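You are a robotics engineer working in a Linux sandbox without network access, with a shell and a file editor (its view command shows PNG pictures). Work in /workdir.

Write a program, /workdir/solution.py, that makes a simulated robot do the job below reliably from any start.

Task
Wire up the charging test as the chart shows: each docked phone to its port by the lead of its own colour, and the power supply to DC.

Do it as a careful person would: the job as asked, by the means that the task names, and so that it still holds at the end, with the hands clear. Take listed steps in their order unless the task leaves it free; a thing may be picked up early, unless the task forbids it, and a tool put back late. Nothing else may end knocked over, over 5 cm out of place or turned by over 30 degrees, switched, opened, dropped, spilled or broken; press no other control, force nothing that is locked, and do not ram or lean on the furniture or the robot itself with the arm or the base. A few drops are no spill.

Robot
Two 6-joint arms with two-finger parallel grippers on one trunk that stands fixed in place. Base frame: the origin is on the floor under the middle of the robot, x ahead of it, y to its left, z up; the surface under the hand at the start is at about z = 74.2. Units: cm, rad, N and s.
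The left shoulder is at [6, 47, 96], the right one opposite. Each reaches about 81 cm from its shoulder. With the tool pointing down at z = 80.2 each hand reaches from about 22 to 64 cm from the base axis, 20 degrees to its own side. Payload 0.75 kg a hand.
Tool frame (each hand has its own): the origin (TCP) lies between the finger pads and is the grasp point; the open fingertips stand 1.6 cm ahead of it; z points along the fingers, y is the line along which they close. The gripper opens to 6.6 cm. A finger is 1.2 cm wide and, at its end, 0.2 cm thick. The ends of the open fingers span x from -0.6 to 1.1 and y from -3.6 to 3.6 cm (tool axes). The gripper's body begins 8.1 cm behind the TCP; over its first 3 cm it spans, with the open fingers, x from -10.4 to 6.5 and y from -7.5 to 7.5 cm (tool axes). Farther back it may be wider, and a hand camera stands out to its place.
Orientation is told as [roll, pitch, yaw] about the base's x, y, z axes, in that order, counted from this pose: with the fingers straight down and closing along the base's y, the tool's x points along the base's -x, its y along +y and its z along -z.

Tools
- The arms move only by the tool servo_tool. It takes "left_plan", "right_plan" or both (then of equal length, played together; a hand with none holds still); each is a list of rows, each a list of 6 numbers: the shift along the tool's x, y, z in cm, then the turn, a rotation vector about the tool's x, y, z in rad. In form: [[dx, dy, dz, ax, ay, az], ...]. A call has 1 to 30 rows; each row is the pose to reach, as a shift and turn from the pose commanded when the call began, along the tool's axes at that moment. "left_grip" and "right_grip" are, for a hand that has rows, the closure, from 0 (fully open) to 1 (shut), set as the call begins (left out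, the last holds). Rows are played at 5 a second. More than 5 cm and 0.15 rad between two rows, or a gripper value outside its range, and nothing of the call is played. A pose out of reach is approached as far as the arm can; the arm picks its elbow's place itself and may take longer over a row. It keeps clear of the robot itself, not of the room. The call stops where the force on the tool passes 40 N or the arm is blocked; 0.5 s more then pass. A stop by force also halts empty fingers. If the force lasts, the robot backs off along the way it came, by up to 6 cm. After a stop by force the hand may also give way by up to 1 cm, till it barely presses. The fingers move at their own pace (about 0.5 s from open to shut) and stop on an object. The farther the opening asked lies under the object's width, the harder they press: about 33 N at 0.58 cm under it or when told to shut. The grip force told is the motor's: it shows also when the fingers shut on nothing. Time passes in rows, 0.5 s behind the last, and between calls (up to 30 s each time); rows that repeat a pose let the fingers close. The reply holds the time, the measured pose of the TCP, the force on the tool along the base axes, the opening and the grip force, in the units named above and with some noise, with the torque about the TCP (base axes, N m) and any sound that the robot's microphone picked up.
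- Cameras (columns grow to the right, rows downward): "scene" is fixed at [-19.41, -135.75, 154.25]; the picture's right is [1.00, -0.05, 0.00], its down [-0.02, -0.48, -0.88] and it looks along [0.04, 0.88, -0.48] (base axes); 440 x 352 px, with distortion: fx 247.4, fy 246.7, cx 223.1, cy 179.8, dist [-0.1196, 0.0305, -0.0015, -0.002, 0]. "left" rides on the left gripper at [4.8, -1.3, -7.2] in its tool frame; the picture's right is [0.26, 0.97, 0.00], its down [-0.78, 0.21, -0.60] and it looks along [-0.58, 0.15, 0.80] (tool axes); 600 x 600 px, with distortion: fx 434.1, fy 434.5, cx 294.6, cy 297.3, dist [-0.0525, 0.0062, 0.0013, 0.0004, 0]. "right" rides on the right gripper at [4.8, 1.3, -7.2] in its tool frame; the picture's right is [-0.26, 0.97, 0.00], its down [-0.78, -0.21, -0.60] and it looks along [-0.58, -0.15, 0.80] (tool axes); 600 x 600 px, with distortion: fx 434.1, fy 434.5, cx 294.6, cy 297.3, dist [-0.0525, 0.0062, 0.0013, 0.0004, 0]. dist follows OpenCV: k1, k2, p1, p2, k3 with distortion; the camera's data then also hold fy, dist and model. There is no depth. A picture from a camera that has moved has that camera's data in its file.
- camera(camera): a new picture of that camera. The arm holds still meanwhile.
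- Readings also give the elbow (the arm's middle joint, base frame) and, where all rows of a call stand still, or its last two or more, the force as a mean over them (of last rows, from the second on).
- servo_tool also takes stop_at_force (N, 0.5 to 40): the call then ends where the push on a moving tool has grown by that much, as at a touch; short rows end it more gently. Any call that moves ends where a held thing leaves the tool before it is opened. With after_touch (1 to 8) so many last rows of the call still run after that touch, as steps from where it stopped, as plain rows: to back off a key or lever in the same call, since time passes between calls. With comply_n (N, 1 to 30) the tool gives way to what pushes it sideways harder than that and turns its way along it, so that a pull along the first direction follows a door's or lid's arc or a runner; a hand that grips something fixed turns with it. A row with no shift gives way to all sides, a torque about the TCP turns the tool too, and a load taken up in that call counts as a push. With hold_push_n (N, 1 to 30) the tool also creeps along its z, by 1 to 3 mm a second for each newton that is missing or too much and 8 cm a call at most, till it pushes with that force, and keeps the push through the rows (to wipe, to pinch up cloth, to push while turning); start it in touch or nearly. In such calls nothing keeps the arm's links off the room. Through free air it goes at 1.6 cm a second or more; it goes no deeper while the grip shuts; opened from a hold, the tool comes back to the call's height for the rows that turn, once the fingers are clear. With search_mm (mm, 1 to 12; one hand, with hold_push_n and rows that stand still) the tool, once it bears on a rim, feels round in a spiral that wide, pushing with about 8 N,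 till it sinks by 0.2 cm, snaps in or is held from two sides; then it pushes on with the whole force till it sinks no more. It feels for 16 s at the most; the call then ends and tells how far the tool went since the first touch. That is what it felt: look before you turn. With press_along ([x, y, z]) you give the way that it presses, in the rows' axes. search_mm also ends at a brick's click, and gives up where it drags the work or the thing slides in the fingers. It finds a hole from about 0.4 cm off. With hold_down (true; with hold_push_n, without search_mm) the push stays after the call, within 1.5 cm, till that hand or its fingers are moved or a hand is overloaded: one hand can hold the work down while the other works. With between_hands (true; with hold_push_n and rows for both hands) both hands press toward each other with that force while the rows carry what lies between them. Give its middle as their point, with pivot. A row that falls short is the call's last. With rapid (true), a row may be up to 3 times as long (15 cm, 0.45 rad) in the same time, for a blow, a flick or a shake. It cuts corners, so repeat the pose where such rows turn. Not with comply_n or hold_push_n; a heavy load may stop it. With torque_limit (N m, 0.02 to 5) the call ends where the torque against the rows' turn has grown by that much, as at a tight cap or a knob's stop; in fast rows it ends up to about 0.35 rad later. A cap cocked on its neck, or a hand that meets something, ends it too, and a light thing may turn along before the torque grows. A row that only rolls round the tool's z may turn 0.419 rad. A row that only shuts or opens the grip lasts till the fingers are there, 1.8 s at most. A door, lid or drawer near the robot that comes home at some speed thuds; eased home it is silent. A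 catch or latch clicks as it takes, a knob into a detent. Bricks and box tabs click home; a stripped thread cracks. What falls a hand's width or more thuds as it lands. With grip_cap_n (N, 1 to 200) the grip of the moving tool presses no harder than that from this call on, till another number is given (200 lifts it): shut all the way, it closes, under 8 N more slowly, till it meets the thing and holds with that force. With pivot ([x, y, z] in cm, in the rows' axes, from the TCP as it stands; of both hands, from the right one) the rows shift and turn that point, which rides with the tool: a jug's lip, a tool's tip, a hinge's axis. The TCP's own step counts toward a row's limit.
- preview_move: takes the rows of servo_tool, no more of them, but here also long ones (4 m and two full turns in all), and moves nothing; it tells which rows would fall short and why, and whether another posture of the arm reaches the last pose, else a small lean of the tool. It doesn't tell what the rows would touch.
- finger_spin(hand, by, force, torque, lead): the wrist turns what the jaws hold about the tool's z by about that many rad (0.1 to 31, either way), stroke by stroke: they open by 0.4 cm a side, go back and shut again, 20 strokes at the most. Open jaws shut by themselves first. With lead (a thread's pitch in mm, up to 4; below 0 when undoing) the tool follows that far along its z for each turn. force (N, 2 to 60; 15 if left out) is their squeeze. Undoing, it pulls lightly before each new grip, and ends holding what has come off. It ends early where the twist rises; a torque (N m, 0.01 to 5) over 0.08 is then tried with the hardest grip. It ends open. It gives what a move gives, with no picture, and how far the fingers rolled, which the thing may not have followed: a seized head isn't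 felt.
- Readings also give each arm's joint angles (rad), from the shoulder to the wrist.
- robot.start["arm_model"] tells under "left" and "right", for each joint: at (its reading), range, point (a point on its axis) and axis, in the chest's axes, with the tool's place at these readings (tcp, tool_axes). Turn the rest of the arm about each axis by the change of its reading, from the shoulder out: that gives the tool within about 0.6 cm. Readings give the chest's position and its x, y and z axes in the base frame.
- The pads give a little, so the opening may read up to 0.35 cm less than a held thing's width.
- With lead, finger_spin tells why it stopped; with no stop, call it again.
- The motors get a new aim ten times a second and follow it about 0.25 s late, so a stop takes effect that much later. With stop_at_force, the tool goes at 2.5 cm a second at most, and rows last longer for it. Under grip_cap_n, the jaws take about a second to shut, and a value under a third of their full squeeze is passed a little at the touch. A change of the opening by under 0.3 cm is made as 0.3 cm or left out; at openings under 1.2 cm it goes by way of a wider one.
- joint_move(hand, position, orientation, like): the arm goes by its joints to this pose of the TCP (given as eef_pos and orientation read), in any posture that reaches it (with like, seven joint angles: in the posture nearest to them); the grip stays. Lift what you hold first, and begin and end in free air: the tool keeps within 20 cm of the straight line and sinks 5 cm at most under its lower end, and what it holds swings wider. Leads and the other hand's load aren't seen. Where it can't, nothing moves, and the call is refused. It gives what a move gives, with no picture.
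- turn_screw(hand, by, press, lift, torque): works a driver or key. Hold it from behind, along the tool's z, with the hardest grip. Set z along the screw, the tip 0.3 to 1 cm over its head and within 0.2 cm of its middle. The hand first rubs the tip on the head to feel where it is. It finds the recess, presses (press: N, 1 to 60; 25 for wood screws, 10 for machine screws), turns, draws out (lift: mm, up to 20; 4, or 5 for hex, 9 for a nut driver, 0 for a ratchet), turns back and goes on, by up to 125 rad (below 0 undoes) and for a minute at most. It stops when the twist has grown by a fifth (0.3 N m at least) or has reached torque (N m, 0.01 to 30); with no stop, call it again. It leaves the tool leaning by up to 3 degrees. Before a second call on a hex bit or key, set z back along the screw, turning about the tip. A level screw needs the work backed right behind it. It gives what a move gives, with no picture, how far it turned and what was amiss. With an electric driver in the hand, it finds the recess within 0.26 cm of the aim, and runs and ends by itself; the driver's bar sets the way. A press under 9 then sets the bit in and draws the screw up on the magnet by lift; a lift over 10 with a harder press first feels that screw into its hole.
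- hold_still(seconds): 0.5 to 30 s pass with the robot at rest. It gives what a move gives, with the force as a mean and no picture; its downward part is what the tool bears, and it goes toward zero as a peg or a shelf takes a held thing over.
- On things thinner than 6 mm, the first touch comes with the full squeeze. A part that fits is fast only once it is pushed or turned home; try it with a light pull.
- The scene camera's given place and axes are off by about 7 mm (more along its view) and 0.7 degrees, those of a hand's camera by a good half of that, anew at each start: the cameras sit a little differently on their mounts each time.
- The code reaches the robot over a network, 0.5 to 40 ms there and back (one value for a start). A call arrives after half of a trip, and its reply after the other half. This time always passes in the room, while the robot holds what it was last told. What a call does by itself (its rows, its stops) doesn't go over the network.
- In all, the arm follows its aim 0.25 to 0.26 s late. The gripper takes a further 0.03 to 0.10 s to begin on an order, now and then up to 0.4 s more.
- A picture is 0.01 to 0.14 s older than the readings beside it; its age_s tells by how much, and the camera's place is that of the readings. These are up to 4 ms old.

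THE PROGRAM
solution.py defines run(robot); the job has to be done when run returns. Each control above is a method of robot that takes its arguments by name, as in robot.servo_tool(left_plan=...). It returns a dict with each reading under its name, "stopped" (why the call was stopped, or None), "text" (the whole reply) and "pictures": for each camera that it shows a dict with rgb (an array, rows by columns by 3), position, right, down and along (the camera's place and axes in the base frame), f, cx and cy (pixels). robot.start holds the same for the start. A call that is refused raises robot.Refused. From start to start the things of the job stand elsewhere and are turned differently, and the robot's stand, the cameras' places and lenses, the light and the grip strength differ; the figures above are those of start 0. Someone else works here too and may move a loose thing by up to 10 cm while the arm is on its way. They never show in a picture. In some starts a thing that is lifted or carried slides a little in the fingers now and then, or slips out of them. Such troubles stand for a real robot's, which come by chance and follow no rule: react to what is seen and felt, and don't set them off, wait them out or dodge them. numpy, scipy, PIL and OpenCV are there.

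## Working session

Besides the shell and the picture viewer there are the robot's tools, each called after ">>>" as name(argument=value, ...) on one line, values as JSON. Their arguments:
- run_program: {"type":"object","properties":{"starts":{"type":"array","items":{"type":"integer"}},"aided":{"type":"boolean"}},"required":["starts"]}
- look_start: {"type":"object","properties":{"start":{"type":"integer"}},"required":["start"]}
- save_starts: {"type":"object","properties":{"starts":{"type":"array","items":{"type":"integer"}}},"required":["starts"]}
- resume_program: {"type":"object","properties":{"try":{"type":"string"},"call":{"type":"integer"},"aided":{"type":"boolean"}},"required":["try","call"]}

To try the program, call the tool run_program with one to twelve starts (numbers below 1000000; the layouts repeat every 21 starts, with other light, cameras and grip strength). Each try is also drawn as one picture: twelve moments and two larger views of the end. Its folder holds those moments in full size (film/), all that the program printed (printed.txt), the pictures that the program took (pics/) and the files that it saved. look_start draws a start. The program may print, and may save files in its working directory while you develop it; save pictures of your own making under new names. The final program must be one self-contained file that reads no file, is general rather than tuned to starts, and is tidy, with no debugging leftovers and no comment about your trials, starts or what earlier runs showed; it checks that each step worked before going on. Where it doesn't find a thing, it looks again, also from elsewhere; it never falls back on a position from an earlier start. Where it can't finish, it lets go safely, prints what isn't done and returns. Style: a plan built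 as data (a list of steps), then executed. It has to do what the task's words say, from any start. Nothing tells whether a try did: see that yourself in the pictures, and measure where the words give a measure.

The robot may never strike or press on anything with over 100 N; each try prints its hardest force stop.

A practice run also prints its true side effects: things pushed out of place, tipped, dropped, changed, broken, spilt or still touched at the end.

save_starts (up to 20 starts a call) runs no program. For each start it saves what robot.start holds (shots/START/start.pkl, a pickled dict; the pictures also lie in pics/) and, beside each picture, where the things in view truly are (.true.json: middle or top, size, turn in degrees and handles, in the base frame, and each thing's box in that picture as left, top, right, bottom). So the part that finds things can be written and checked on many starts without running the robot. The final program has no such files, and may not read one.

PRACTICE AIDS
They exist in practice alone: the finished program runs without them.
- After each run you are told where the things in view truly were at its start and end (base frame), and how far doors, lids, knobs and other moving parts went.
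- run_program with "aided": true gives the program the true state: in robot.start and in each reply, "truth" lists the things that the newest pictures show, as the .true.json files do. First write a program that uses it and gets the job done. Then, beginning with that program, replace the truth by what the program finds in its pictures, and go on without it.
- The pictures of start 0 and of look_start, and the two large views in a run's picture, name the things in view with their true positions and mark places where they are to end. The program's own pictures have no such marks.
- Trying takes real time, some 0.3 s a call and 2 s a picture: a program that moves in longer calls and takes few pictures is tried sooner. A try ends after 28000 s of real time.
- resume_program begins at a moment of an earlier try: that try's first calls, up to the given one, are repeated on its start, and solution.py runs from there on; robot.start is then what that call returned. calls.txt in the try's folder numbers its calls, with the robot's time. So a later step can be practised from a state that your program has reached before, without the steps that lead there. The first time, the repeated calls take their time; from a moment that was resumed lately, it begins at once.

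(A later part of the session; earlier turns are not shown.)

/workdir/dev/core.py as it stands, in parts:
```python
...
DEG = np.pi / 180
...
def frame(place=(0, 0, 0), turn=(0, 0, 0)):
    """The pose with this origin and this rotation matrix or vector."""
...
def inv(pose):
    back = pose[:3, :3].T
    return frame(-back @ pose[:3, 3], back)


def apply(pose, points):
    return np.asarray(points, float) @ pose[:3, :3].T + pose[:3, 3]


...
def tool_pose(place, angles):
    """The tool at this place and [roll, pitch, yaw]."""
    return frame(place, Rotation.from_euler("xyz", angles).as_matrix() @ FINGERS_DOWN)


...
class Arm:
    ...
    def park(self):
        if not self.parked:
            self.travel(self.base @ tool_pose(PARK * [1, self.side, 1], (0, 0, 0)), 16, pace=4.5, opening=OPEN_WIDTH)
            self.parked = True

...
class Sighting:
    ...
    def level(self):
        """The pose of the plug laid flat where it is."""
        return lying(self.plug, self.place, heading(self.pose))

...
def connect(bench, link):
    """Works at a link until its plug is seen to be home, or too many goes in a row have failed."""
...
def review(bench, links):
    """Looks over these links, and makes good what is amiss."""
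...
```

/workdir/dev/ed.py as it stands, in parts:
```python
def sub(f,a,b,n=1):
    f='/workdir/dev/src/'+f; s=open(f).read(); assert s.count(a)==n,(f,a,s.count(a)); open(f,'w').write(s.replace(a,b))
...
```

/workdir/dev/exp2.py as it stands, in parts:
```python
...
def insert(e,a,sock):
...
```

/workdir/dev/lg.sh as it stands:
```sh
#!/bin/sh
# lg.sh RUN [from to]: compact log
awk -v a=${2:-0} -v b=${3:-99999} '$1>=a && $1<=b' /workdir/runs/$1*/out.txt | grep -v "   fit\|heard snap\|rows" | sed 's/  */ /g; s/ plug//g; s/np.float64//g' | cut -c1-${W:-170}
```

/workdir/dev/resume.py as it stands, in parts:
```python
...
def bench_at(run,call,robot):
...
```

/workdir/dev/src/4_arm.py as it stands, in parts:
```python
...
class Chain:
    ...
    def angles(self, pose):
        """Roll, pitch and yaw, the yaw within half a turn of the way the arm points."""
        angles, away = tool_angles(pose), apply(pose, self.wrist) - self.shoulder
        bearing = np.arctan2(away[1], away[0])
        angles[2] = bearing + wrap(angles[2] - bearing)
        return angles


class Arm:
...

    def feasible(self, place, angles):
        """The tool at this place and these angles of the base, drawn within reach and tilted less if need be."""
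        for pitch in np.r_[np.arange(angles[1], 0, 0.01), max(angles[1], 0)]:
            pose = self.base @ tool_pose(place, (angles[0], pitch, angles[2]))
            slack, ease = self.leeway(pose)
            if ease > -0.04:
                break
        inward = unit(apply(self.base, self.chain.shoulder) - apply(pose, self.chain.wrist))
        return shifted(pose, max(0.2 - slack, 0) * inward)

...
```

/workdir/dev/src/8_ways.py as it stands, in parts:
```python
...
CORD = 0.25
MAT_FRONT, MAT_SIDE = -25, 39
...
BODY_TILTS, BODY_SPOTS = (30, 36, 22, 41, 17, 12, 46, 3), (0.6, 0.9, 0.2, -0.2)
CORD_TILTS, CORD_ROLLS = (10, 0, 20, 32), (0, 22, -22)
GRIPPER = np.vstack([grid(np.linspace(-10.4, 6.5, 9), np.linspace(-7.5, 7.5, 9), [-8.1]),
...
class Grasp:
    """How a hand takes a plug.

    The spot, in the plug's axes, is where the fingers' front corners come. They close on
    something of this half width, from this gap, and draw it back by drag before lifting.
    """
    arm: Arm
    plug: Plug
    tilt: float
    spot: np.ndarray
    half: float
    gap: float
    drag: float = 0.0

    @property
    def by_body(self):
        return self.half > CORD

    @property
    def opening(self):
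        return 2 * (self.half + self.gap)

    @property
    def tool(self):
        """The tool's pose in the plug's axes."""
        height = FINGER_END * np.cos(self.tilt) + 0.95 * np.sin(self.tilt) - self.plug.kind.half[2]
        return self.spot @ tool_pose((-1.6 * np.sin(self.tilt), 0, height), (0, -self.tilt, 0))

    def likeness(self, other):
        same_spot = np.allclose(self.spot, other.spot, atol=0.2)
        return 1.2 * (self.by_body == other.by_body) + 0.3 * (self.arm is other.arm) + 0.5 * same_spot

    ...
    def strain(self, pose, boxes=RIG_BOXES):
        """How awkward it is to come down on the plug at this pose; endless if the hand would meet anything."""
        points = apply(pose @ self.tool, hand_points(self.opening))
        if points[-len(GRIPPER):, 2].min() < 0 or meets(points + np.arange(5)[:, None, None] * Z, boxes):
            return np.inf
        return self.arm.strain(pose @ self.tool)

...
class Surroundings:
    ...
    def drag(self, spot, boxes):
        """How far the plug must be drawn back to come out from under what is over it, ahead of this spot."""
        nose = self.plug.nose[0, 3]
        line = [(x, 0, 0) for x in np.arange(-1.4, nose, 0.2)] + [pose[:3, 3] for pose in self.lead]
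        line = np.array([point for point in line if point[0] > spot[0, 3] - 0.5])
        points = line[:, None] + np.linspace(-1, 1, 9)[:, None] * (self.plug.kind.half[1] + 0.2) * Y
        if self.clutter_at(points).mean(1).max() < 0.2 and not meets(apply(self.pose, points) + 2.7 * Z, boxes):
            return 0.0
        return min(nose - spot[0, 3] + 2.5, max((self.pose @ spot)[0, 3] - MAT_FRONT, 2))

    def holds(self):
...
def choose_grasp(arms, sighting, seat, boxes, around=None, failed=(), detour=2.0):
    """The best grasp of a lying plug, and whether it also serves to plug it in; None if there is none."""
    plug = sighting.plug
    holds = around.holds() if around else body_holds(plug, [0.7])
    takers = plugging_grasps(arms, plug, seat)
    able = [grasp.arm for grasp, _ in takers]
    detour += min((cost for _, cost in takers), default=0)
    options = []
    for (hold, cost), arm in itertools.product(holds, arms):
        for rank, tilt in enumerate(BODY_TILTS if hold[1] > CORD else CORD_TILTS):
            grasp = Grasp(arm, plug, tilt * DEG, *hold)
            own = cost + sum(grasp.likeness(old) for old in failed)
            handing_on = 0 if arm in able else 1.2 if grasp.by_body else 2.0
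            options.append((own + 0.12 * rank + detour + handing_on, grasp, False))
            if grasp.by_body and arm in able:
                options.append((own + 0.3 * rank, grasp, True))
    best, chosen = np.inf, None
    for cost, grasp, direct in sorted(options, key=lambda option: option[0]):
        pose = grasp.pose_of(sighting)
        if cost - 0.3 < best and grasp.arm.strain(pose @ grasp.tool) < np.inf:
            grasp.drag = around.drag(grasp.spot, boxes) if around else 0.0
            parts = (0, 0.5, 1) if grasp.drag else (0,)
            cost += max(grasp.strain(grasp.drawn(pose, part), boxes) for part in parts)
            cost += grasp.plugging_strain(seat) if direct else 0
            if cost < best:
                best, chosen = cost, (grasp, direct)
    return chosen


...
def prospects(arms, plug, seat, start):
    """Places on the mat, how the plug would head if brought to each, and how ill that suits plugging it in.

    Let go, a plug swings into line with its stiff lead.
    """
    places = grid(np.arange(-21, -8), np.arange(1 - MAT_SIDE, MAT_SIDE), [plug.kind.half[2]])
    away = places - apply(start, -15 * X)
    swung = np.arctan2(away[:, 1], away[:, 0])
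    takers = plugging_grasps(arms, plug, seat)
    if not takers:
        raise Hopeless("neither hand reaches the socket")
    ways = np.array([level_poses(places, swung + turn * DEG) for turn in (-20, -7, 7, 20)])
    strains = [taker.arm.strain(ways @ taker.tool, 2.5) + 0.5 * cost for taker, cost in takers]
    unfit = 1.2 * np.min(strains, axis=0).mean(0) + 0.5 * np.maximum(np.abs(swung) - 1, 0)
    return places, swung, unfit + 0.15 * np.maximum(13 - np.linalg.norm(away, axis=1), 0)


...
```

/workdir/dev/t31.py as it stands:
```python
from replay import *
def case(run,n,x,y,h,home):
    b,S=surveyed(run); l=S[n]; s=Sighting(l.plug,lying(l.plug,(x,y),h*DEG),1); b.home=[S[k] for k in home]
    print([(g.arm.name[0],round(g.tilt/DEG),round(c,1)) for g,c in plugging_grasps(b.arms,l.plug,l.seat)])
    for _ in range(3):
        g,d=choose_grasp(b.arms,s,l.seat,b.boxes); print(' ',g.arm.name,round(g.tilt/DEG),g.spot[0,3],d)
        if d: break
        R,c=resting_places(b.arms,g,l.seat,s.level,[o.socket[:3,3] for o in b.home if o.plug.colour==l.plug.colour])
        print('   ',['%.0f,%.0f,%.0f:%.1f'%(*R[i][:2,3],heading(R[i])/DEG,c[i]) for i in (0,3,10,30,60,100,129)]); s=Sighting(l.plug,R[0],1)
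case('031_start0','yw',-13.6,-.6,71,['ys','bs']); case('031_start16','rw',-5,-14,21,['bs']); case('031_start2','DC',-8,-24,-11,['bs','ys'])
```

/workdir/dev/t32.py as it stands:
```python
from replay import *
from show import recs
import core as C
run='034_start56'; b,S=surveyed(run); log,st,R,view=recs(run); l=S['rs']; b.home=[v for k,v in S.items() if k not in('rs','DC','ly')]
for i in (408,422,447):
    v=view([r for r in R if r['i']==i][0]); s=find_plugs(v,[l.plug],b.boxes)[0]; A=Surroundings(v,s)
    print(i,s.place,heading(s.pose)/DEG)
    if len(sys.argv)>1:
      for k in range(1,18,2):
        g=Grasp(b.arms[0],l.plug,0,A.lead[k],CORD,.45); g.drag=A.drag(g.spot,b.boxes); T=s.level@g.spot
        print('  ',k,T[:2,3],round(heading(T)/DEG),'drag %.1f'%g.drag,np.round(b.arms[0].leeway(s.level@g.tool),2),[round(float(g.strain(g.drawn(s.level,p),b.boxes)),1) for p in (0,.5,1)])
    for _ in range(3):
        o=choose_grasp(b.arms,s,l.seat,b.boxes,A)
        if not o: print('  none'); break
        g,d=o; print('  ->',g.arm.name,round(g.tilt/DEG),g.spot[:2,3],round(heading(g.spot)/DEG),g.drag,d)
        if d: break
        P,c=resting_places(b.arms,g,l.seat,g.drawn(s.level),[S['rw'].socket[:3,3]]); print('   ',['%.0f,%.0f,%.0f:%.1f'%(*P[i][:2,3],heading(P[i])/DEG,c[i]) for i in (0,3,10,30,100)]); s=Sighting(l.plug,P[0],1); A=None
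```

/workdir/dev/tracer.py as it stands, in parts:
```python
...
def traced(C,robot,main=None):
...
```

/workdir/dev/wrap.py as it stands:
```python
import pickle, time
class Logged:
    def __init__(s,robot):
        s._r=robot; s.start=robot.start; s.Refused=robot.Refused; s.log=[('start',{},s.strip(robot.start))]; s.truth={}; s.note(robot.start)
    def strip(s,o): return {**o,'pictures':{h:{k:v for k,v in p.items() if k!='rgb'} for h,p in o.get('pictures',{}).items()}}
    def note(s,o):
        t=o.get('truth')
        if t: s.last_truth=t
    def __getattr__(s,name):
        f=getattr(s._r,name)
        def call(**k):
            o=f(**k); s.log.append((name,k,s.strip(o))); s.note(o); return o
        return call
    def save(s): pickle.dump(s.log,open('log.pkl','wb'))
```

```bash
cd /workdir/dev && cat src/1_geometry.py; cat src/6_plugs.py; cat stub.py; cat resume.py
```

```text
"""Wire up the charging test as its chart shows.

Lengths are in cm, angles in rad and forces in N; a pose is a 4x4 matrix.
The rig frame lies on the mat under the middle of the charger's front, with x
into the rig, y to the left and z up. A plug's frame lies in the middle of its
body, with x toward its metal tip.
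"""
import copy
import itertools
from dataclasses import dataclass, replace

import cv2
import numpy as np
from scipy.optimize import linear_sum_assignment
from scipy.spatial.transform import Rotation

HANDS = ("left", "right")
MAT_Z = 74.2
X, Y, Z = np.eye(3)
DEG = np.pi / 180
FINGERS_DOWN = np.diag([-1.0, 1.0, -1.0])


class Trouble(Exception):
    """A step did not work."""


class Hopeless(Trouble):
    """A step cannot be done as things lie now."""


# ------------------------------------------------------------------ geometry

def unit(v):
    v = np.asarray(v, float)
    return v / (np.linalg.norm(v, axis=-1, keepdims=True) + 1e-12)


def wrap(angle):
    return (angle + np.pi) % (2 * np.pi) - np.pi


def frame(place=(0, 0, 0), turn=(0, 0, 0)):
    """The pose with this origin and this rotation matrix or vector."""
    turn = np.array(turn, float)
    pose = np.eye(4)
    pose[:3, :3] = turn if turn.ndim == 2 else cv2.Rodrigues(turn)[0]
    pose[:3, 3] = place
    return pose


def inv(pose):
    back = pose[:3, :3].T
    return frame(-back @ pose[:3, 3], back)


def apply(pose, points):
    return np.asarray(points, float) @ pose[:3, :3].T + pose[:3, 3]


def twist(pose):
    return np.r_[pose[:3, 3], Rotation.from_matrix(pose[:3, :3]).as_rotvec()]


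def untwist(vector):
    return frame(vector[:3], vector[3:])


def adjoint(pose):
    """Takes a small twist from the pose's own axes to its parent's."""
    turn, out = pose[:3, :3], np.zeros((6, 6))
    out[:3, :3] = out[3:, 3:] = turn
    out[:3, 3:] = np.cross(pose[:3, 3], turn.T).T
    return out


def spread(pose, sigmas):
    """Covariance, in the parent's axes, of errors given in the pose's own."""
    carry = adjoint(pose) * np.asarray(sigmas, float)
    return carry @ carry.T


def shifted(pose, by):
    return frame(by) @ pose


def heading(pose):
    return np.arctan2(pose[1, 0], pose[0, 0])


def tool_pose(place, angles):
    """The tool at this place and [roll, pitch, yaw]."""
    return frame(place, Rotation.from_euler("xyz", angles).as_matrix() @ FINGERS_DOWN)


def tool_angles(pose):
    return Rotation.from_matrix(pose[:3, :3] @ FINGERS_DOWN).as_euler("xyz")


def grid(*axes):
    return np.stack(np.meshgrid(*axes, indexing="ij"), -1).reshape(-1, len(axes)).astype(float)


# ---------------------------------------------------------------------- plugs

@dataclass(frozen=True)
class Kind:
    """A plug's body by its half sizes and corner radius, and its metal tip's length and half width."""
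    half: tuple
    radius: float
    tip: float
    blade: float


KINDS = {"slim": Kind((1.295, 0.638, 0.388), 0.24, 0.6, 0.42),
         "wide": Kind((1.345, 0.836, 0.436), 0.24, 0.9, 0.6),
         "round": Kind((1.41, 0.56, 0.5), 0.2, 1.0, 0.27)}
SLEEVE = ((0.0, 0.345), (0.85, 0.25))
SURE, FAINT = 0.55, 0.3
NOSE_DOWN, ON_EDGE = (22 * DEG, 0), (0, 90 * DEG)
ROLLS = np.arange(-60, 91, 30) * DEG


def hull_samples(view, points, spacing):
    """Points along the outline of a convex cloud, their outward normals, and the outline."""
    pixels = np.float32(view.pixels(points))
    order = cv2.convexHull(pixels, returnPoints=False).ravel()
    order = np.r_[order, order[0]]
    run = np.r_[0, np.cumsum(np.linalg.norm(np.diff(pixels[order], axis=0), axis=1))]
    stops = np.linspace(0, run[-1], int(np.clip(run[-1] / spacing, 12, 120)), endpoint=False)
    samples = np.transpose([np.interp(stops, run, points[order, axis]) for axis in range(3)])
    sides = np.diff(pixels[order], axis=0)[np.minimum(np.searchsorted(run, stops, "right"), len(run) - 1) - 1]
    return samples, unit(sides)[:, ::-1] * [1, -1], pixels[order]


def depth_inside(outline, pixels):
    return np.array([cv2.pointPolygonTest(outline, (float(u), float(v)), True) for u, v in pixels])


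class Plug:
    """One sort of plug: its colour, its kind, and the silhouette of its body and sleeve."""

    def __init__(self, colour, name):
        self.colour, self.name = colour, name
        self.kind = kind = KINDS[name]
        self.key = colour if colour in HUES else "light"
        self.nose = frame((kind.half[0] + kind.tip) * X)
        round_off = unit(grid(*[[0, 0.2, 0.42, 0.68, 1]] * 3)[1:]) * kind.radius
        corner = np.unique(round_off.round(4), axis=0) + kind.half - kind.radius
        self.body = (grid(*[[1, -1]] * 3)[:, None] * corner).reshape(-1, 3)
        turns = np.arange(24) * np.pi / 12
        circle = np.c_[0 * turns, np.cos(turns), np.sin(turns)]
        self.sleeve = np.vstack([radius * circle - (kind.half[0] + back) * X for back, radius in SLEEVE])

    def __str__(self):
        return f"{self.colour} {self.name} plug"

    def fills(self, opening):
        """Whether fingers that read this opening hold it by its narrow sides."""
        return -0.25 < opening - 2 * self.kind.half[1] < 0.03

    def template(self, view, pose):
        """Weights that reward the silhouette and punish its surroundings, centred on the plug."""
        scale = view.focal[0] / pose[2, 3]
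        reach = int(3.2 * scale)
        middle = view.pixels(pose[:3, 3]) - reach

        def filled(points):
            image = np.zeros((2 * reach + 1,) * 2, np.uint8)
            corners = np.int32(16 * (view.pixels(apply(pose, points)) - middle))
            return cv2.fillConvexPoly(image, cv2.convexHull(corners), 1, shift=4)

        body, sleeve = filled(self.body[::5]), filled(self.sleeve)
        cable = filled(grid([-self.kind.half[0] - 0.6, -4], [-0.6, 0.6], [-0.2, 0.2]))
        away = cv2.distanceTransform(1 - (body | sleeve), cv2.DIST_L2, 3)
        around = (away > 0) & (away < 0.45 * scale) & (cable == 0)
        inside = body + 2.0 * (sleeve > body)
        return np.float32(inside / inside.sum() - around / around.sum())

    def covers(self, view, pose, mask):
        """How well its silhouette at this pose in camera axes matches a mask."""
        template = self.template(view, pose)
        return (template * cv2.getRectSubPix(np.float32(mask), template.shape, view.pixels(pose[:3, 3]))).sum()

    def shine(self, view, pose):
        """How much lighter the metal tip is than the ground on its lighter side."""
        along = self.kind.half[0] + self.kind.tip * np.array([0.5, 0.65, 0.8])
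        points = grid(np.array([-1, 0, 1]) * (self.kind.blade + 0.25), along, [0.1])[:, [1, 0, 2]]
        left, tip, right = sample(view.light, view.pixels(apply(pose, points))).reshape(3, 3).mean(1)
        return tip - max(left, right)

    def shows(self, view, pose):
        """The share of its body, at this pose in rig axes, that has its colour in the view."""
        points = apply(pose, grid(np.linspace(-1, 1, 9), np.linspace(-0.35, 0.35, 5), [0.1]))
        return view.at(lead_mask(view, self.colour), points).mean()

    def outline(self, view, pose):
        body, body_normals, body_line = hull_samples(view, apply(pose, self.body), 3)
        sleeve, sleeve_normals, sleeve_line = hull_samples(view, apply(pose, self.sleeve), 3)
        across = np.abs(sleeve_normals @ unit(np.diff(view.pixels(apply(pose, [-X, X])), axis=0)[0])) < 0.4
        points, normals = np.vstack([body, sleeve]), np.vstack([body_normals, sleeve_normals])
        seen = np.r_[depth_inside(sleeve_line, view.pixels(body)) < -3,
                     across & (depth_inside(body_line, view.pixels(sleeve)) < -3)]
        pixels = view.pixels(points)
        seen &= ((pixels > 4) & (pixels < view.size - 5)).all(1) & (sample(view.clear, pixels) > 0.5)
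        return points[seen], normals[seen] * (-1 if self.key in HUES else 1), np.full(seen.sum(), STEP)


def refine(view, shape, guess, cov, wide=False):
    """A plug's pose in camera axes, its covariance, and the share of its outline that was found."""
    found = fit(view, shape, guess, cov, search_edges(view, shape, guess, cov) if wide else None)
    return found.pose, np.linalg.inv(0.3 * found.info + np.linalg.inv(cov)), found.support


@dataclass
class Sighting:
    """A plug seen lying on the mat."""
    plug: Plug
    pose: np.ndarray
    score: float

    @property
    def place(self):
        return self.pose[:3, 3]

    @property
    def level(self):
        """The pose of the plug laid flat where it is."""
        return lying(self.plug, self.place, heading(self.pose))

    @property
    def pitch(self):
        return -np.arcsin(self.pose[2, 0])

    @property
    def roll(self):
        """How far it is rolled from lying on either broad face."""
        return wrap(2 * np.arctan2(self.pose[2, 1], self.pose[2, 2])) / 2

    @property
    def stance(self):
        """The pose with any roll or slight pitch left out."""
        return frame(self.place, heading(self.pose) * Z) @ frame(turn=self.pitch * ramp(abs(self.pitch), 0.1, 0.2) * Y)

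    def gone_from(self, view):
        """Whether the view plainly shows its place, and nothing of it there."""
        near = np.linalg.norm(view.camera[:3, 3] - self.place) < 40
        in_sight = near and view.at(view.clear, apply(self.pose, self.plug.body[::20])).min() > 0.5
        return in_sight and self.plug.shows(view, self.pose) < 0.1


def find_again(view, seen, cov=None):
    """A plug in a close view, and its covariance in camera axes, given that of an earlier close view if any.

    A twisted lead may hold its plug at any roll.
    """
    plug, to_camera = seen.plug, inv(view.camera)
    masked, mask = view.without_foreign(plug.colour), lead_mask(view, plug.colour)
    upright, doubt = to_camera @ seen.stance, 0.4 if cov is None else 0.08
    usual = spread(upright, [doubt, doubt, 0.05, 0.04, 0.04, 0.06]) + (0 if cov is None else cov)
    fits = [refine(masked, plug, to_camera @ seen.pose, usual, wide=True)]
    if fits[0][2] < 0.68:
        loose, poses = usual + spread(upright, [0, 0, 0.15, 0.25, 0.2, 0.1]), [seen.pose]
        if cov is None and plug.colour in HUES:
            poses += [lying(plug, seen.place, heading(seen.pose), seen.pitch, roll) for roll in ROLLS]
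        fits += [refine(masked, plug, to_camera @ pose, loose, wide=True) for pose in poses]
    pose, found_cov, support = max(fits, key=lambda found: found[2] + plug.covers(view, found[0], mask))
    if support > 0.45:
        return Sighting(plug, view.camera @ pose, support), found_cov
    if plug.shows(view, seen.pose) < 0.2:
        raise Trouble("it is not where it was seen")
    return seen, usual


def find_in_seat(view, plug, seat):
    """A plug at or somewhat before its seat, found by the outline of its rear half."""
    view, home = view.without_foreign(plug.colour), inv(view.camera) @ seat
    front = view.pixels(apply(home, grid([-0.3, 3], [-1.5, 1.5], [-0.5, 0.5])))
    cv2.fillConvexPoly(view.clear, cv2.convexHull(np.int32(front)), 0)
    cov = spread(home, [0.12, 0.08, 0.04, 0.03, 0.04, 0.04])
    fits = [refine(view, plug, home @ frame(-gap * X), cov) for gap in np.arange(0, plug.kind.tip + 0.1, 0.2)]
    pose, _, support = max(fits, key=lambda found: found[2])
    if support < SURE:
        loose = spread(home @ plug.nose, [0.3, 0.1, 0.1, 0.1, 0.15, 0.15])
        pose, _, support = refine(view, plug, home @ frame(-0.5 * X), loose, wide=True)
    return Sighting(plug, view.camera @ pose, support)


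def lead_mask(view, colour, distance=None):
    """How surely each pixel belongs to a lead of this colour; black ones are told by their size."""
    if colour in HUES:
        return view.colour(colour)
    light = cv2.GaussianBlur(view.light, (0, 0), 1)
    size = int(2.4 * view.focal[0] / (distance or view.camera[2, 3])) | 1
    coloured = view.coloured()
    ground = cv2.morphologyEx(light - cv2.dilate(coloured, np.ones((3, 3))), cv2.MORPH_CLOSE, np.ones((size, size)))
    return ramp(ground - light, 0.3, 0.5) * (1 - coloured)


def on_plane(view, pixels, height):
    """Where the pixels' rays meet a level plane, and how deep in the picture that is."""
    rays = view.rays(pixels) @ view.camera[:3, :3].T
    depth = (height - view.camera[2, 3]) / np.minimum(rays[..., 2], -1e-3)
    return view.camera[:3, 3] + depth[..., None] * rays, depth


def lying(plug, place, yaw, pitch=0.0, roll=0.0):
    turn = Rotation.from_euler("xyz", [roll, pitch, yaw]).as_matrix()
    return frame((place[0], place[1], np.abs(turn[2]) @ plug.kind.half), turn)


def find_plugs(view, plugs, boxes, hints=()):
    """The plugs of one colour that lie on the mat in this view, clear of the boxes, best first."""
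    colour = plugs[0].colour
    pixels = grid(np.arange(view.size[1]), np.arange(view.size[0]))[:, ::-1].reshape(*view.clear.shape, 2)
    places, depth = on_plane(view, pixels, 0.45)
    scale = view.focal[0] / depth
    usable = (view.clear > 0) & (depth < 50) & (places[..., 0] < 4) & (np.abs(places[..., 1]) < 62)
    if not usable.any():
        return []
    mask = lead_mask(view, colour, np.percentile(depth[usable], 10)) * view.clear
    unsure = np.maximum(1 - view.clear, view.coloured())
    evidence = np.pad(np.maximum(mask, 0.4 * unsure), 300, constant_values=0.4).astype(np.float32)
    thick = cv2.distanceTransform(np.uint8(mask > 0.5), cv2.DIST_L2, 5) / scale
    peaks = np.argwhere((thick >= cv2.dilate(thick, np.ones((7, 7)))) & (thick > 0.32) & (thick < 1.3) & usable)
    seeds = places[tuple(peaks[np.argsort(-thick[tuple(peaks.T)])].T)]
    seeds = [hint for hint in hints if view.at(np.float32(usable), hint) > 0.5] + list(
        seeds[~behind(boxes, view.camera[:3, 3], seeds)])
    view, tried, found = view.without_foreign(colour), [], []
    for place in seeds:
        if len(tried) < 14 and all(np.linalg.norm(place - other) > 1.2 for other in tried):
            tried.append(place)
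            flat = [match_plug(view, plug, place, evidence) for plug in plugs]
            top = max(sighting.score for sighting in flat)
            stances = (NOSE_DOWN, ON_EDGE) if colour in HUES and 0.15 < top < 0.8 else ()
            odd = [match_plug(view, plug, place, evidence, *stance) for plug in plugs for stance in stances]
            found += flat + [sighting for sighting in odd if sighting.score > max(0.62, top + 0.1)]
    best = []
    for sighting in sorted(found, key=lambda sighting: -sighting.score):
        if sighting.score > FAINT and all(np.linalg.norm(sighting.place - other.place) > 2 for other in best):
            best.append(sighting)
    return best


def match_plug(view, plug, place, evidence, pitch=0.0, roll=0.0):
    """The best pose near a place for this plug, pitched and rolled about so: first by its area, then by its outline."""
    def trial(yaw):
        pose = inv(view.camera) @ lying(plug, place, yaw, pitch, roll)
        template, slide = plug.template(view, pose), int(1.2 * view.focal[0] / pose[2, 3])
        middle = np.round(view.pixels(pose[:3, 3])).astype(int)
        (left, top), (right, bottom) = (middle + 300 + sign * (len(template) // 2 + slide) for sign in (-1, 1))
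        scores = cv2.matchTemplate(evidence[top:bottom + 1, left:right + 1], template, cv2.TM_CCORR)
        _, score, _, at = cv2.minMaxLoc(scores)
        return score, yaw, tuple(middle + at - slide)

    coarse = max(trial(yaw) for yaw in np.arange(-180, 180, 20) * DEG)
    area, yaw, pixel = max(coarse, *(trial(coarse[1] + turn * DEG) for turn in (-7, 7)))
    height = lying(plug, place, 0, pitch, roll)[2, 3]
    pose = lying(plug, on_plane(view, np.array(pixel), height)[0], yaw, pitch, roll)
    if area < 0.3:
        return Sighting(plug, pose, 0.0)
    guess = inv(view.camera) @ pose
    upright = inv(view.camera) @ frame(pose[:3, 3], yaw * Z)
    cov = spread(upright, [0.2, 0.2, 0.08, 0.25 if roll else 0.05, 0.13 if pitch else 0.05, 0.1])
    seen, _, support = refine(view, plug, guess, cov)
    tip = 0.85 if pitch or roll else 0.75 + 0.25 * ramp(plug.shine(view, seen), 0.03, 0.15)
    return Sighting(plug, view.camera @ seen, area * min(support / 0.7, 1.05) * tip)


def trace_lead(view, sighting):
    """Poses along the lead behind a lying plug, in the plug's axes, and how surely it shows at each."""
    plug, turns = sighting.plug, np.linspace(-0.2, 0.2, 9)
    mask = lead_mask(view, plug.colour) * view.clear
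    evidence = cv2.GaussianBlur(np.maximum(mask, 0.3 * view.foreign(plug.colour)), (0, 0), 2)
    yaws, scores = np.zeros((1, 1)), np.zeros(1)
    for _ in range(20):
        turn = np.tile(turns, len(yaws))
        yaws = np.repeat(yaws, len(turns), axis=0)
        yaws = np.c_[yaws, yaws[:, -1] + turn]
        strides = -0.5 * np.dstack([np.cos(yaws), np.sin(yaws), 0 * yaws])[:, 1:]
        points = np.cumsum(strides, axis=1) - plug.kind.half[0] * X
        ground = apply(sighting.level, points) * [1, 1, 0.6]
        scores = np.repeat(scores, len(turns)) + view.at(evidence, ground[:, -1]) - 5 * turn ** 2
        keep = np.argsort(-scores)[:400]
        yaws, scores = yaws[keep], scores[keep]
    spots = [frame(point, yaw * Z) for point, yaw in zip(points[keep[0]], yaws[0, 1:])]
    return spots, view.at(mask, ground[keep[0]])


import sys; sys.path.insert(0,'/workdir/dev')
import importlib, core, tracer
def run(robot):
    tracer.traced(core,robot)
"""Builds a Bench for a resumed try from an earlier try's log; calibrates by a new survey."""
from dbg import *
import core as C
def bench_at(run,call,robot):
    log=pickle.load(open(f'/workdir/runs/{run}/log.pkl','rb'))
    st={**log[0][2],'pictures':{h:{**log[0][2]['pictures'][h],'rgb':np.full((600,600,3),90,np.uint8)} for h in HANDS}}
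    b=C.Bench(Fake(st)); aim={a.name:a.chain.forward(a.joints)[0] for a in b.arms}
    for i,(name,k,o) in enumerate(log[:call+1]):
        if name=='servo_tool':
            for a in b.arms:
                if a.name+'_plan' in k:
                    a.read(o); aim[a.name]=a.chain.forward(a.joints)[0] if o['stopped'] else aim[a.name]@untwist(np.array(k[a.name+'_plan'][-1]))
    R=[r for r in pickle.load(open(f'/workdir/runs/{run}/rec.pkl','rb')) if r['i']<=call][-1]['rig']
    c=b.calibration; c.expected[:4]=c.state[:4]=np.r_[R[:3,3],heading(R)]; c.prior[:4,:4]=np.diag(np.array([1,1,.3,.02])**-2.); c.solve()
    b.robot=Fake(st)
    for a in b.arms: a.robot=robot; a.aim=a.chain.inverse(aim[a.name],a.joints); a.snapped=False
    for a in b.arms: a.park()
    phones=b.survey(); b.robot=robot
    leads,power=C.wiring(phones,dict(red='2',green='4',yellow='1',blue='3'))
    return b,{**{s.plug.colour[0]+s.plug.name[0]:s for s in leads},'DC':power[0],'ly':power[1]}
```

```bash
cd /workdir/dev && RAW=1 python3 show.py 034_start56 3 500 408 422 447 && W=200 sh lg.sh 034_start56 330 470 | head -90
```

```text
[408, 422, 447]
 330 seat green slim [0.05 0.02 0. ] 0.75
 330 == STEP green wide into port 4
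 332 seen green wide -4.8 24.0 13 (0.85)
 334 pick left tilt 0 spot [-2.34 0.05] gap 0.45 drag 7.1 [-4.81 23.97 0.43 -0.14 0.06 12.51]
 346 heard pop
 348 gripped 0.25 [-0.13 0.31 -0.29 0.56 0.68 0.28]
 348 lower [-11.13 27.02 1.65] [ 0. 0. 23.04] 0.25
 354 seen green wide -9.7 28.6 59 (0.97)
 354 pick left tilt 30 spot [0.6 0. ] gap 0.35 drag 0.0 [-9.72 28.62 0.46 0.5 0.28 59.12]
 362 gripped 1.58 [-0.13 -0.2 0. 0.6 -1.14 0.25]
 376 approach True [-0.04 -0.08 0.07] slack 10.2
 384 push True 4:0.04,-0.05,0.07 8:0.21,0.08,0.04 12:0.36,0.08,0.03 15:0.49,0.05,0.02 15:0.49,0.05,0.01 17:0.52,0.06,0.01 19:0.88,0.09,0.03 19:0.86,0.05,0.08
 388 seat green wide [-0.05 0.03 0.01] 0.75
 390 SEAT? red slim [-0.5 -0. 0. ] 0.0
 392 SEAT? red slim [-0.5 0. 0. ] 0.0
 394 SEAT? red slim [-0.5 -0. 0. ] 0.0
 394 seat green slim [ 0.07 -0.08 0. ] 0.75
 394 SEAT? yellow wide [-0.5 -0. -0. ] 0.0
 396 seat yellow wide [-0.08 0.01 0.02] 0.75
 396 seat red wide [-0.07 -0.14 -0. ] 0.75
 396 seat blue wide [-0.03 0.01 0.01] 0.75
 396 SEAT? green wide [-0.5 0. 0. ] 0.0
 398 seat green wide [-0.05 0.04 0.01] 0.75
 398 SEAT? yellow slim [-0.5 0. 0. ] 0.0
 401 seat yellow slim [-0.03 0.05 0.02] 0.75
 401 seat blue slim [-0.02 0.17 -0.02] 0.75
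 401 == STEP red slim into the red phone
 404 seen red slim -12.2 10.9 146 (0.39)
 406 seen red slim -12.2 10.9 147 (0.97)
 408 seen red slim -12.2 10.9 147 (0.96)
 410 pick left tilt 0 spot [-5.24 0.49] gap 0.45 drag 0.0 [-12.16 10.86 0.38 0.59 -0.73 146.59]
 416 gripped 0.14 [ 0.09 -0.23 -0.36 0.47 -1.1 0.2 ]
 416 lower [-10.83 10.07 1.65] [ 0. 0. 54.95] 0.14
 422 seen red slim -13.5 11.2 157 (0.53)
 422 seen black round -0.0 22.7 -91 (0.30)
 422 pick left tilt 3 spot [0.6 0. ] gap 0.7 drag 0.0 [-13.51 11.16 0.38 -0.22 -0.72 156.92]
 431 gripped 1.19 [-0.18 0.1 0.1 -0.44 -5.88 0.1 ]
 438 ABANDON 1.18
 439 lower [-12.6 10.77 1.69] [ 0. -3. 156.94] 1.18
 444 !! red slim into the red phone: it has slid too far in the fingers
 447 seen red slim -11.4 10.5 129 (0.84)
 447 seen black round -0.2 22.7 -93 (0.31)
 447 !! red slim into the red phone: no hand can get at it
 449 SEAT? red slim [-0.5 -0. 0. ] 0.0
 451 SEAT? red slim [-0.5 0. 0. ] 0.0
 453 SEAT? red slim [-0.5 -0. 0. ] 0.0
 453 seat green slim [-0.03 -0.05 0. ] 0.75
 453 SEAT? yellow wide [-0.5 0. 0. ] 0.0
 455 seat yellow wide [-0.09 0. 0.01] 0.75
 455 seat red wide [-0.09 -0.13 0.01] 0.76
 455 seat blue wide [-0.04 -0. 0.03] 0.75
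 455 SEAT? green wide [-0.5 0. 0. ] 0.0
 457 seat green wide [-0.05 0.04 0.02] 0.74
 457 SEAT? yellow slim [-0.5 0. 0. ] 0.0
 460 seat yellow slim [-0.02 0.05 0.02] 0.75
 460 SEAT? blue slim [-0.02 0.18 -0.02] 0.75
 460 == STEP red slim into the red phone
 463 seen red slim -11.4 10.5 129 (0.82)
 463 seen black round -0.1 22.8 -92 (0.31)
 463 !! red slim into the red phone: no hand can get at it
 465 SEAT? red slim [-0.5 -0. 0. ] 0.0
 467 SEAT? red slim [-0.5 0. 0. ] 0.0
 469 SEAT? red slim [-0.5 -0. 0. ] 0.0
 469 seat green slim [-0.03 -0.06 -0. ] 0.75
 469 SEAT? yellow wide [-0.5 0. 0. ] 0.0
```

View /workdir/dev/z.png

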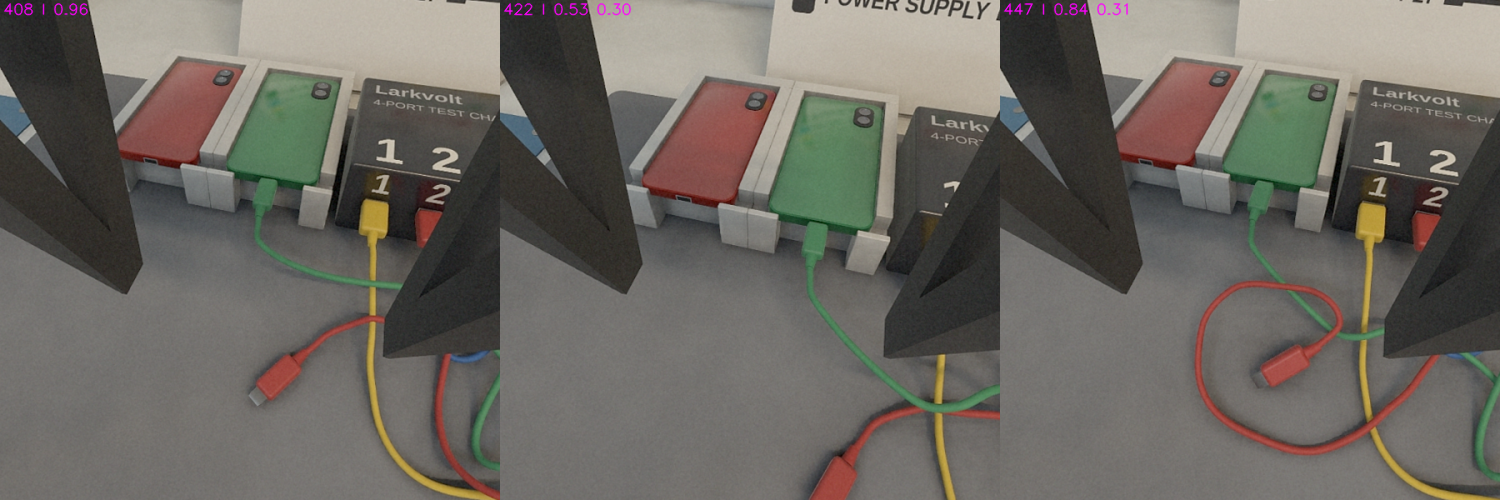

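```bash
cd /workdir/dev && cp -r src src_034 && python3 t31.py > /tmp/t31_before.txt; cat > /tmp/e1.py <<'EOF'
from ed import *
sub('8_ways.py','''    something of this half width, from this gap, and draw it back by drag before lifting.
    """''','''    something of this half width, from this gap, and draw it back by drag before lifting.
    A plug that points away from the rig may be taken with the hand turned about.
    """''')
sub('8_ways.py','''    gap: float
    drag: float = 0.0
''','''    gap: float
    about: bool = False
    drag: float = 0.0
''')
sub('8_ways.py','''        return self.spot @ tool_pose((-1.6 * np.sin(self.tilt), 0, height), (0, -self.tilt, 0))
''','''        facing = frame(-X, np.pi * Z) if self.about else frame()
        return self.spot @ facing @ tool_pose((-1.6 * np.sin(self.tilt), 0, height), (0, -self.tilt, 0))
''')
sub('8_ways.py','''        return min(nose - spot[0, 3] + 2.5, max((self.pose @ spot)[0, 3] - MAT_FRONT, 2))
''','''        ahead, *_, x = (self.pose @ spot)[0]
        return min(nose - spot[0, 3] + 2.5, max(x - MAT_FRONT if ahead > 0 else -7 - x, 2))
''')
sub('8_ways.py','''    for (hold, cost), arm in itertools.product(holds, arms):
        for rank, tilt in enumerate(BODY_TILTS if hold[1] > CORD else CORD_TILTS):
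            grasp = Grasp(arm, plug, tilt * DEG, *hold)
            own = cost + sum(grasp.likeness(old) for old in failed)
''','''    for (hold, cost), arm, about in itertools.product(holds, arms, {False, sighting.level[0, 0] < -0.2}):
        for rank, tilt in enumerate(BODY_TILTS if hold[1] > CORD and not about else LOW_TILTS):
            grasp = Grasp(arm, plug, tilt * DEG, *hold, about)
            own = cost + 0.3 * about + sum(grasp.likeness(old) for old in failed)
''')
sub('8_ways.py','CORD_TILTS, CORD_ROLLS','LOW_TILTS, CORD_ROLLS')
sub('8_ways.py','if grasp.by_body and arm in able:','if grasp.by_body and arm in able and not about:')
sub('8_ways.py','''        if cost - 0.3 < best and grasp.arm.strain(pose @ grasp.tool) < np.inf:''','''        if cost - 0.3 < best and grasp.arm.serves(pose @ grasp.tool):''')
sub('8_ways.py','''    away = places - apply(start, -15 * X)
''','''    away = places - np.minimum(apply(start, -15 * X), (-11, np.inf, np.inf))
''')
sub('4_arm.py','''    def feasible(self, place, angles):''','''    def serves(self, pose):
        """Whether the hand gets to this pose, and can turn from there to straight ahead the short way round."""
        return self.strain(pose) < np.inf and abs(self.chain.angles(inv(self.base) @ pose)[2]) < np.pi

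    def feasible(self, place, angles):''')
EOF
cp /tmp/e1.py ./e_tmp.py && python3 e_tmp.py && sh build.sh && python3 t31.py > /tmp/t31_after.txt; diff /tmp/t31_before.txt /tmp/t31_after.txt; sed -i "s/g.drag,d)/g.drag,d,g.about)/" t32.py; python3 t32.py
```

```text
408 [-12.16  10.86   0.39] 146.5901675890228
  -> left 10 [0.6 0. ] 0 0.0 False True
    ['-9,16,75:0.7', '-10,16,75:0.7', '-9,14,75:0.8', '-11,14,75:1.1', '-13,24,75:1.7']
  -> left 30 [0.6 0. ] 0 0.0 True False
422 [-13.51  11.16   0.38] 156.92453377656574
  -> left 10 [0.6 0. ] 0 0.0 False True
    ['-9,18,75:0.8', '-10,19,75:0.8', '-11,20,75:1.0', '-10,23,75:1.2', '-15,18,75:1.7']
  -> left 30 [0.6 0. ] 0 0.0 True False
447 [-11.35  10.5    0.95] 129.2224169416723
  -> left 0 [0.6 0. ] 0 0.0 False True
    ['-9,12,75:0.6', '-10,12,75:0.7', '-9,17,75:0.7', '-12,12,75:0.9', '-9,26,75:1.6']
  -> left 30 [0.6 0. ] 0 0.0 True False
```

```bash
cd /workdir/dev && cat tracer.py | head -120; cat > stub_r56.py <<'EOF'
import sys; sys.path.insert(0,'/workdir/dev')
import core, tracer, resume
CALL=401
def main(robot):
    b,S=resume.bench_at('034_start56',CALL,robot)
    leads=[v for k,v in S.items() if k not in('DC','ly')]
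    b.home=[l for l in leads if l is not S['rs']]
    for l in b.home: b.latched[l]=b.pops
    core.connect(b,S['rs'])
    core.review(b,leads)
    for a in b.arms: a.park()
    print('missing',[str(l) for l in leads if l not in b.home])
def run(robot):
    tracer.traced(core,robot,main)
EOF
cp stub_r56.py ../solution.py
```

```text
"""Development wrapper: runs core.run with a log."""
import sys; sys.path.insert(0,'/workdir/dev')
import pickle, builtins, time, traceback
import numpy as np
from scipy.spatial.transform import Rotation
from wrap import Logged
np.set_printoptions(precision=2,suppress=True,linewidth=200)
def eul(T): return np.r_[T[:3,3],Rotation.from_matrix(T[:3,:3]).as_euler('xyz',True)]
def traced(C,robot,main=None):
    r=Logged(robot); OUT=open('out.txt','w'); REC=[]; S={'pic':0}
    def P(*a): builtins.print('%4d'%(len(r.log)-1),*a,file=OUT,flush=True)
    def both(*a): P('!!',*a); builtins.print(len(r.log)-1,*a)
    C.print=both; undo=[]
    def hook(obj,name,after=None,before=None):
        f=getattr(obj,name)
        def g(*a,**k):
            if before: before(*a,**k)
            o=f(*a,**k)
            if after: after(o,*a,**k)
            return o
        g.__name__=name; setattr(obj,name,g); undo.append((obj,name,f))
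    def rig(o,c,arm,view):
        view.index=len(r.log)-1; S['cal']=c
        REC.append(dict(i=view.index,hand=arm.name,camera=view.camera,mount=arm.mount,width=arm.width,rig=c.rig,ok=o,fits=[],tag=S.get('tag','')))
    hook(C.Calibration,'see_rig',rig)
    def ref(o,view,plug,guess,cov,wide=False):
        if S.get('finding'): return
        REC[-1]['fits'].append((plug.colour,plug.name,guess,o[0],o[2]))
        P('   fit',plug,'wide' if wide else '',round(o[2],2),'moved',eul(C.inv(guess@plug.nose)@o[0]@plug.nose),'' if REC[-1]['ok'] else 'norig')
    hook(C,'refine',ref)
    def found(o,view,plugs,*a):
        S['finding']=0
        for g in o[:3]: g.score>.3 and REC[-1]['fits'].append((g.plug.colour,g.plug.name,None,C.inv(view.camera)@g.pose,g.score))
        o=[g for g in o if g.score>(.3 if S.get('tag') else .55)]
        if o: P('  seen',*['%s %.1f %.1f %.0f (%.2f)'%(str(g.plug)[:-5],*g.pose[:2,3],C.heading(g.pose)*57.3,g.score) for g in o[:4]])
    hook(C,'find_plugs',found,lambda *a:S.update(finding=1))
    def con(b,step,*a,**k):
        S['tag']=str(step)
        if step not in b.home: P('== STEP',step)
    hook(C,'connect',None,con); hook(C,'lay_aside',None,con)
    hook(C,'pick_up',lambda o,b,g,s,*a:P('  gripped',g.arm.width,eul(g.tool@o)),lambda b,g,s,*a:P('  pick',g.arm.name,'tilt %.0f'%(g.tilt*57.3),'spot',g.spot[:2,3],'gap',g.gap,'drag %.1f'%g.drag,eul(s.pose)))
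    hook(C,'make_plan',lambda o,b,p,c:P('PLAN',[a.__name__[0]+':'+str(s) for a,s in o if a.__name__!='review'],'rig',b.calibration.state[:4]))
    hook(C.Hold,'approach',lambda o,h,s:P('  approach',o,h.tip(s),'slack %.1f'%h.arm.slack(h.arm.pose)))
    def pb(h,s): S['push']=(h,s); S['trail']=[]
    def pa(o,h,s): S['push']=None; P('  push',h.arm.snapped,' '.join(S['trail']))
    hook(C.Hold,'push',pa,pb)
    def give(o,a,f,p): S['F']=f
    hook(C.Arm,'give',give)
    def gl(o,a,*x,**k):
        if S.get('push'): h,s=S['push']; S['trail'].append('%.0f%s:%.2f,%.2f,%.2f'%(S['F'][0],'%+.0f'%S['F'][1] if abs(S['F'][1])>.5 else '',*h.tip(s)))
    hook(C.Arm,'glide',gl)
    def pl(o,a,*x,**k):
        rep=r.log[-1][2]
        if rep['stopped']: P('  STOP',rep['stopped'][:100])
        if rep.get('heard'): P('  heard',rep['heard'])
        ex=[l[:150] for l in rep['text'].split('\n') if not l.startswith(('left','right','t:','chest','stop','heard'))]
        if ex: P('  note',ex)
    hook(C.Arm,'play',pl)
    hook(C,'lower',None,lambda a,g,*x:P('  lower',g[:3,3],C.tool_angles(g)*57.3,a.width))
    hook(C,'abandon',None,lambda b,g,*a:P('  ABANDON',g.arm.width))
    def seat(o,v,plug,seat):
        S['finding']=0; REC[-1]['fits'].append((plug.colour,plug.name,None,C.inv(v.camera)@o.pose,o.score)); d=o.place-seat[:3,3]
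        P('   seat' if o.score>.6 and np.linalg.norm(d)<.18 else '  SEAT?',plug,d,round(o.score,2))
    hook(C,'find_in_seat',seat,lambda *a:S.update(finding=1))
    try: (main or C.run)(r)
    except Exception: P(traceback.format_exc()); raise
    finally:
        r.save(); pickle.dump(REC,open('rec.pkl','wb'))
        for obj,name,f in undo: setattr(obj,name,f)
```

>>> resume_program(try="034_start56", call=401)

```text
start 56: the program ran to its end; ended at 632 s after 81 calls; force stops 0; side effects: none; picture: runs/035_start56/film.png
truly, at the start (base frame, cm): red lead middle [35.2, 14.9, 74.5]; red slim plug middle [48.3, 18.9, 74.6], turned -92.0 degrees; red wide plug middle [43.9, 9.1, 74.6], turned -90.0 degrees; green lead middle [35.2, 42.3, 74.4]; green slim plug middle [46.2, 46.9, 74.6], turned -89.0 degrees; green wide plug middle [46.4, 37.9, 74.6], turned -89.0 degrees; yellow lead middle [34.5, 30.3, 74.4]; yellow slim plug middle [45.6, 34.4, 74.6], turned -92.0 degrees; yellow wide plug middle [45.4, 25.4, 74.6], turned -92.0 degrees; blue lead middle [33.2, 4.3, 74.4]; blue slim plug middle [42.3, 12.0, 74.6], turned -75.0 degrees; blue wide plug middle [45.1, 3.5, 74.6], turned -72.0 degrees; black lead middle [33.2, -20.1, 74.4]; black round plug middle [41.1, -11.1, 74.7], turned -63.0 degrees; black round plug middle [45.2, -19.2, 74.7], turned -63.0 degrees; docked phone middle [60.1, 0.1, 77.6], turned -86.0 degrees
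truly, at the end (base frame, cm): red lead middle [44.5, 23.0, 76.8]; red wide plug middle [50.9, 17.5, 77.4], turned -82.0 degrees; green lead middle [43.9, 18.6, 78.1]; green slim plug middle [50.3, 28.5, 77.6], turned -86.0 degrees; green wide plug middle [51.4, 10.6, 77.4], turned -88.0 degrees; yellow lead middle [41.7, 11.1, 76.1]; yellow slim plug middle [52.1, -0.4, 77.6], turned -88.0 degrees; yellow wide plug middle [50.7, 21.0, 77.4], turned 94.0 degrees; blue lead middle [46.7, 5.8, 76.6]; blue wide plug middle [51.2, 14.0, 77.4], turned -85.0 degrees; black lead middle [33.2, -20.1, 74.4]; black round plug middle [45.2, -19.2, 74.7], turned -63.0 degrees; freshly glued phone middle [51.0, -48.1, 76.1], turned -86.0 degrees; short parts rest middle [39.0, 62.9, 74.8], turned -86.0 degrees; docked phone middle [57.8, 38.0, 77.6], turned -86.0 degrees; end stop middle [51.2, -58.6, 75.0], turned -86.0 degrees
missing []
```

```bash
cd /workdir/dev && W=200 sh lg.sh 035_start56; sed -i 's/CALL=401/CALL=444/' ../solution.py
```

```text
 6 seen red slim -12.1 10.9 146 (0.96)
 6 seen green slim 1.2 15.3 -179 (0.55)
 13 seen black round -12.9 -24.7 23 (0.89) black round -9.4 -33.0 24 (0.84)
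 15 seen blue slim 1.2 -24.9 172 (0.57)
 19 == STEP red slim into the red phone
 22 seen red slim -12.1 10.9 147 (1.00)
 22 seen black round -0.2 22.7 -91 (0.31)
 24 pick left tilt 10 spot [0.6 0. ] gap 0.7 drag 0.0 [-12.13 10.85 0.39 0.46 -0.69 146.68]
 32 gripped 1.18 [-0.36 -0.12 0.12 -0.66 -5.01 -0.11]
 32 lower [-9.03 15.88 1.79] [ 0. -10. -105.01] 1.18
 38 seen red slim -9.0 15.5 95 (0.96)
 38 seen black round -0.1 22.6 -89 (0.33)
 38 pick left tilt 22 spot [0.6 0. ] gap 0.7 drag 0.0 [-9.02 15.47 0.41 0.37 0. 94.59]
 46 gripped 1.18 [-0.03 0.03 0.02 1.58 2.3 0.27]
 62 approach True [ 0. -0.01 -0.03] slack 22.5
 67 push True 4:0.11,0.03,-0.05 8:0.23,0.01,-0.07 12:0.41,0.03,-0.05 15:0.67,0.01,-0.01 15:0.62,-0.09,-0.03
 71 seat red slim [ 0.07 -0.08 0. ] 0.76
 73 seat red slim [ 0.06 -0.07 0. ] 0.76
 73 seat green slim [ 0.03 -0.01 0. ] 0.75
 73 SEAT? yellow wide [-0.5 0. 0. ] 0.0
 75 seat yellow wide [-0.07 0.01 0.01] 0.75
 75 seat red wide [-0.09 -0.15 0. ] 0.75
 75 seat blue wide [-0.03 -0. 0.01] 0.76
 75 SEAT? green wide [-0.5 0. 0. ] 0.0
 77 seat green wide [-0.05 0.06 0.02] 0.74
 77 SEAT? yellow slim [-0.5 0. -0. ] 0.0
 80 seat yellow slim [-0.02 0.05 0.02] 0.75
 80 seat blue slim [-0.02 0.17 -0.02] 0.75
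```

>>> resume_program(try="034_start56", call=444)

```text
start 56: the program ran to its end; ended at 771 s after 112 calls; force stops 1, the hardest at 41 N; side effects: none; picture: runs/036_start56/film.png
truly, at the start (base frame, cm): red lead middle [35.2, 14.9, 74.5]; red slim plug middle [48.3, 18.9, 74.6], turned -92.0 degrees; red wide plug middle [43.9, 9.1, 74.6], turned -90.0 degrees; green lead middle [35.2, 42.3, 74.4]; green slim plug middle [46.2, 46.9, 74.6], turned -89.0 degrees; green wide plug middle [46.4, 37.9, 74.6], turned -89.0 degrees; yellow lead middle [34.5, 30.3, 74.4]; yellow slim plug middle [45.6, 34.4, 74.6], turned -92.0 degrees; yellow wide plug middle [45.4, 25.4, 74.6], turned -92.0 degrees; blue lead middle [33.2, 4.3, 74.4]; blue slim plug middle [42.3, 12.0, 74.6], turned -75.0 degrees; blue wide plug middle [45.1, 3.5, 74.6], turned -72.0 degrees; black lead middle [33.2, -20.1, 74.4]; black round plug middle [41.1, -11.1, 74.7], turned -63.0 degrees; black round plug middle [45.2, -19.2, 74.7], turned -63.0 degrees; docked phone middle [60.1, 0.1, 77.6], turned -86.0 degrees
truly, at the end (base frame, cm): red lead middle [44.1, 26.3, 76.2]; red wide plug middle [50.9, 17.5, 77.3], turned -82.0 degrees; green lead middle [43.3, 16.7, 76.3]; green slim plug middle [50.2, 28.4, 77.6], turned -84.0 degrees; green wide plug middle [51.4, 10.6, 77.4], turned -88.0 degrees; yellow lead middle [41.7, 11.1, 76.0]; yellow slim plug middle [52.1, -0.4, 77.6], turned -88.0 degrees; yellow wide plug middle [50.7, 21.0, 77.3], turned 95.0 degrees; blue lead middle [47.0, 5.9, 76.7]; blue wide plug middle [51.2, 14.0, 77.4], turned -85.0 degrees; black lead middle [33.2, -20.1, 74.4]; black round plug middle [45.2, -19.2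, 74.7], turned -63.0 degrees; freshly glued phone middle [51.0, -48.1, 76.1], turned -86.0 degrees; short parts rest middle [39.0, 62.9, 74.8], turned -86.0 degrees; docked phone middle [57.8, 38.0, 77.6], turned -87.0 degrees; end stop middle [51.2, -58.6, 75.0], turned -86.0 degrees
49 red slim plug into the red phone: the left arm was stopped on its way
missing []
```

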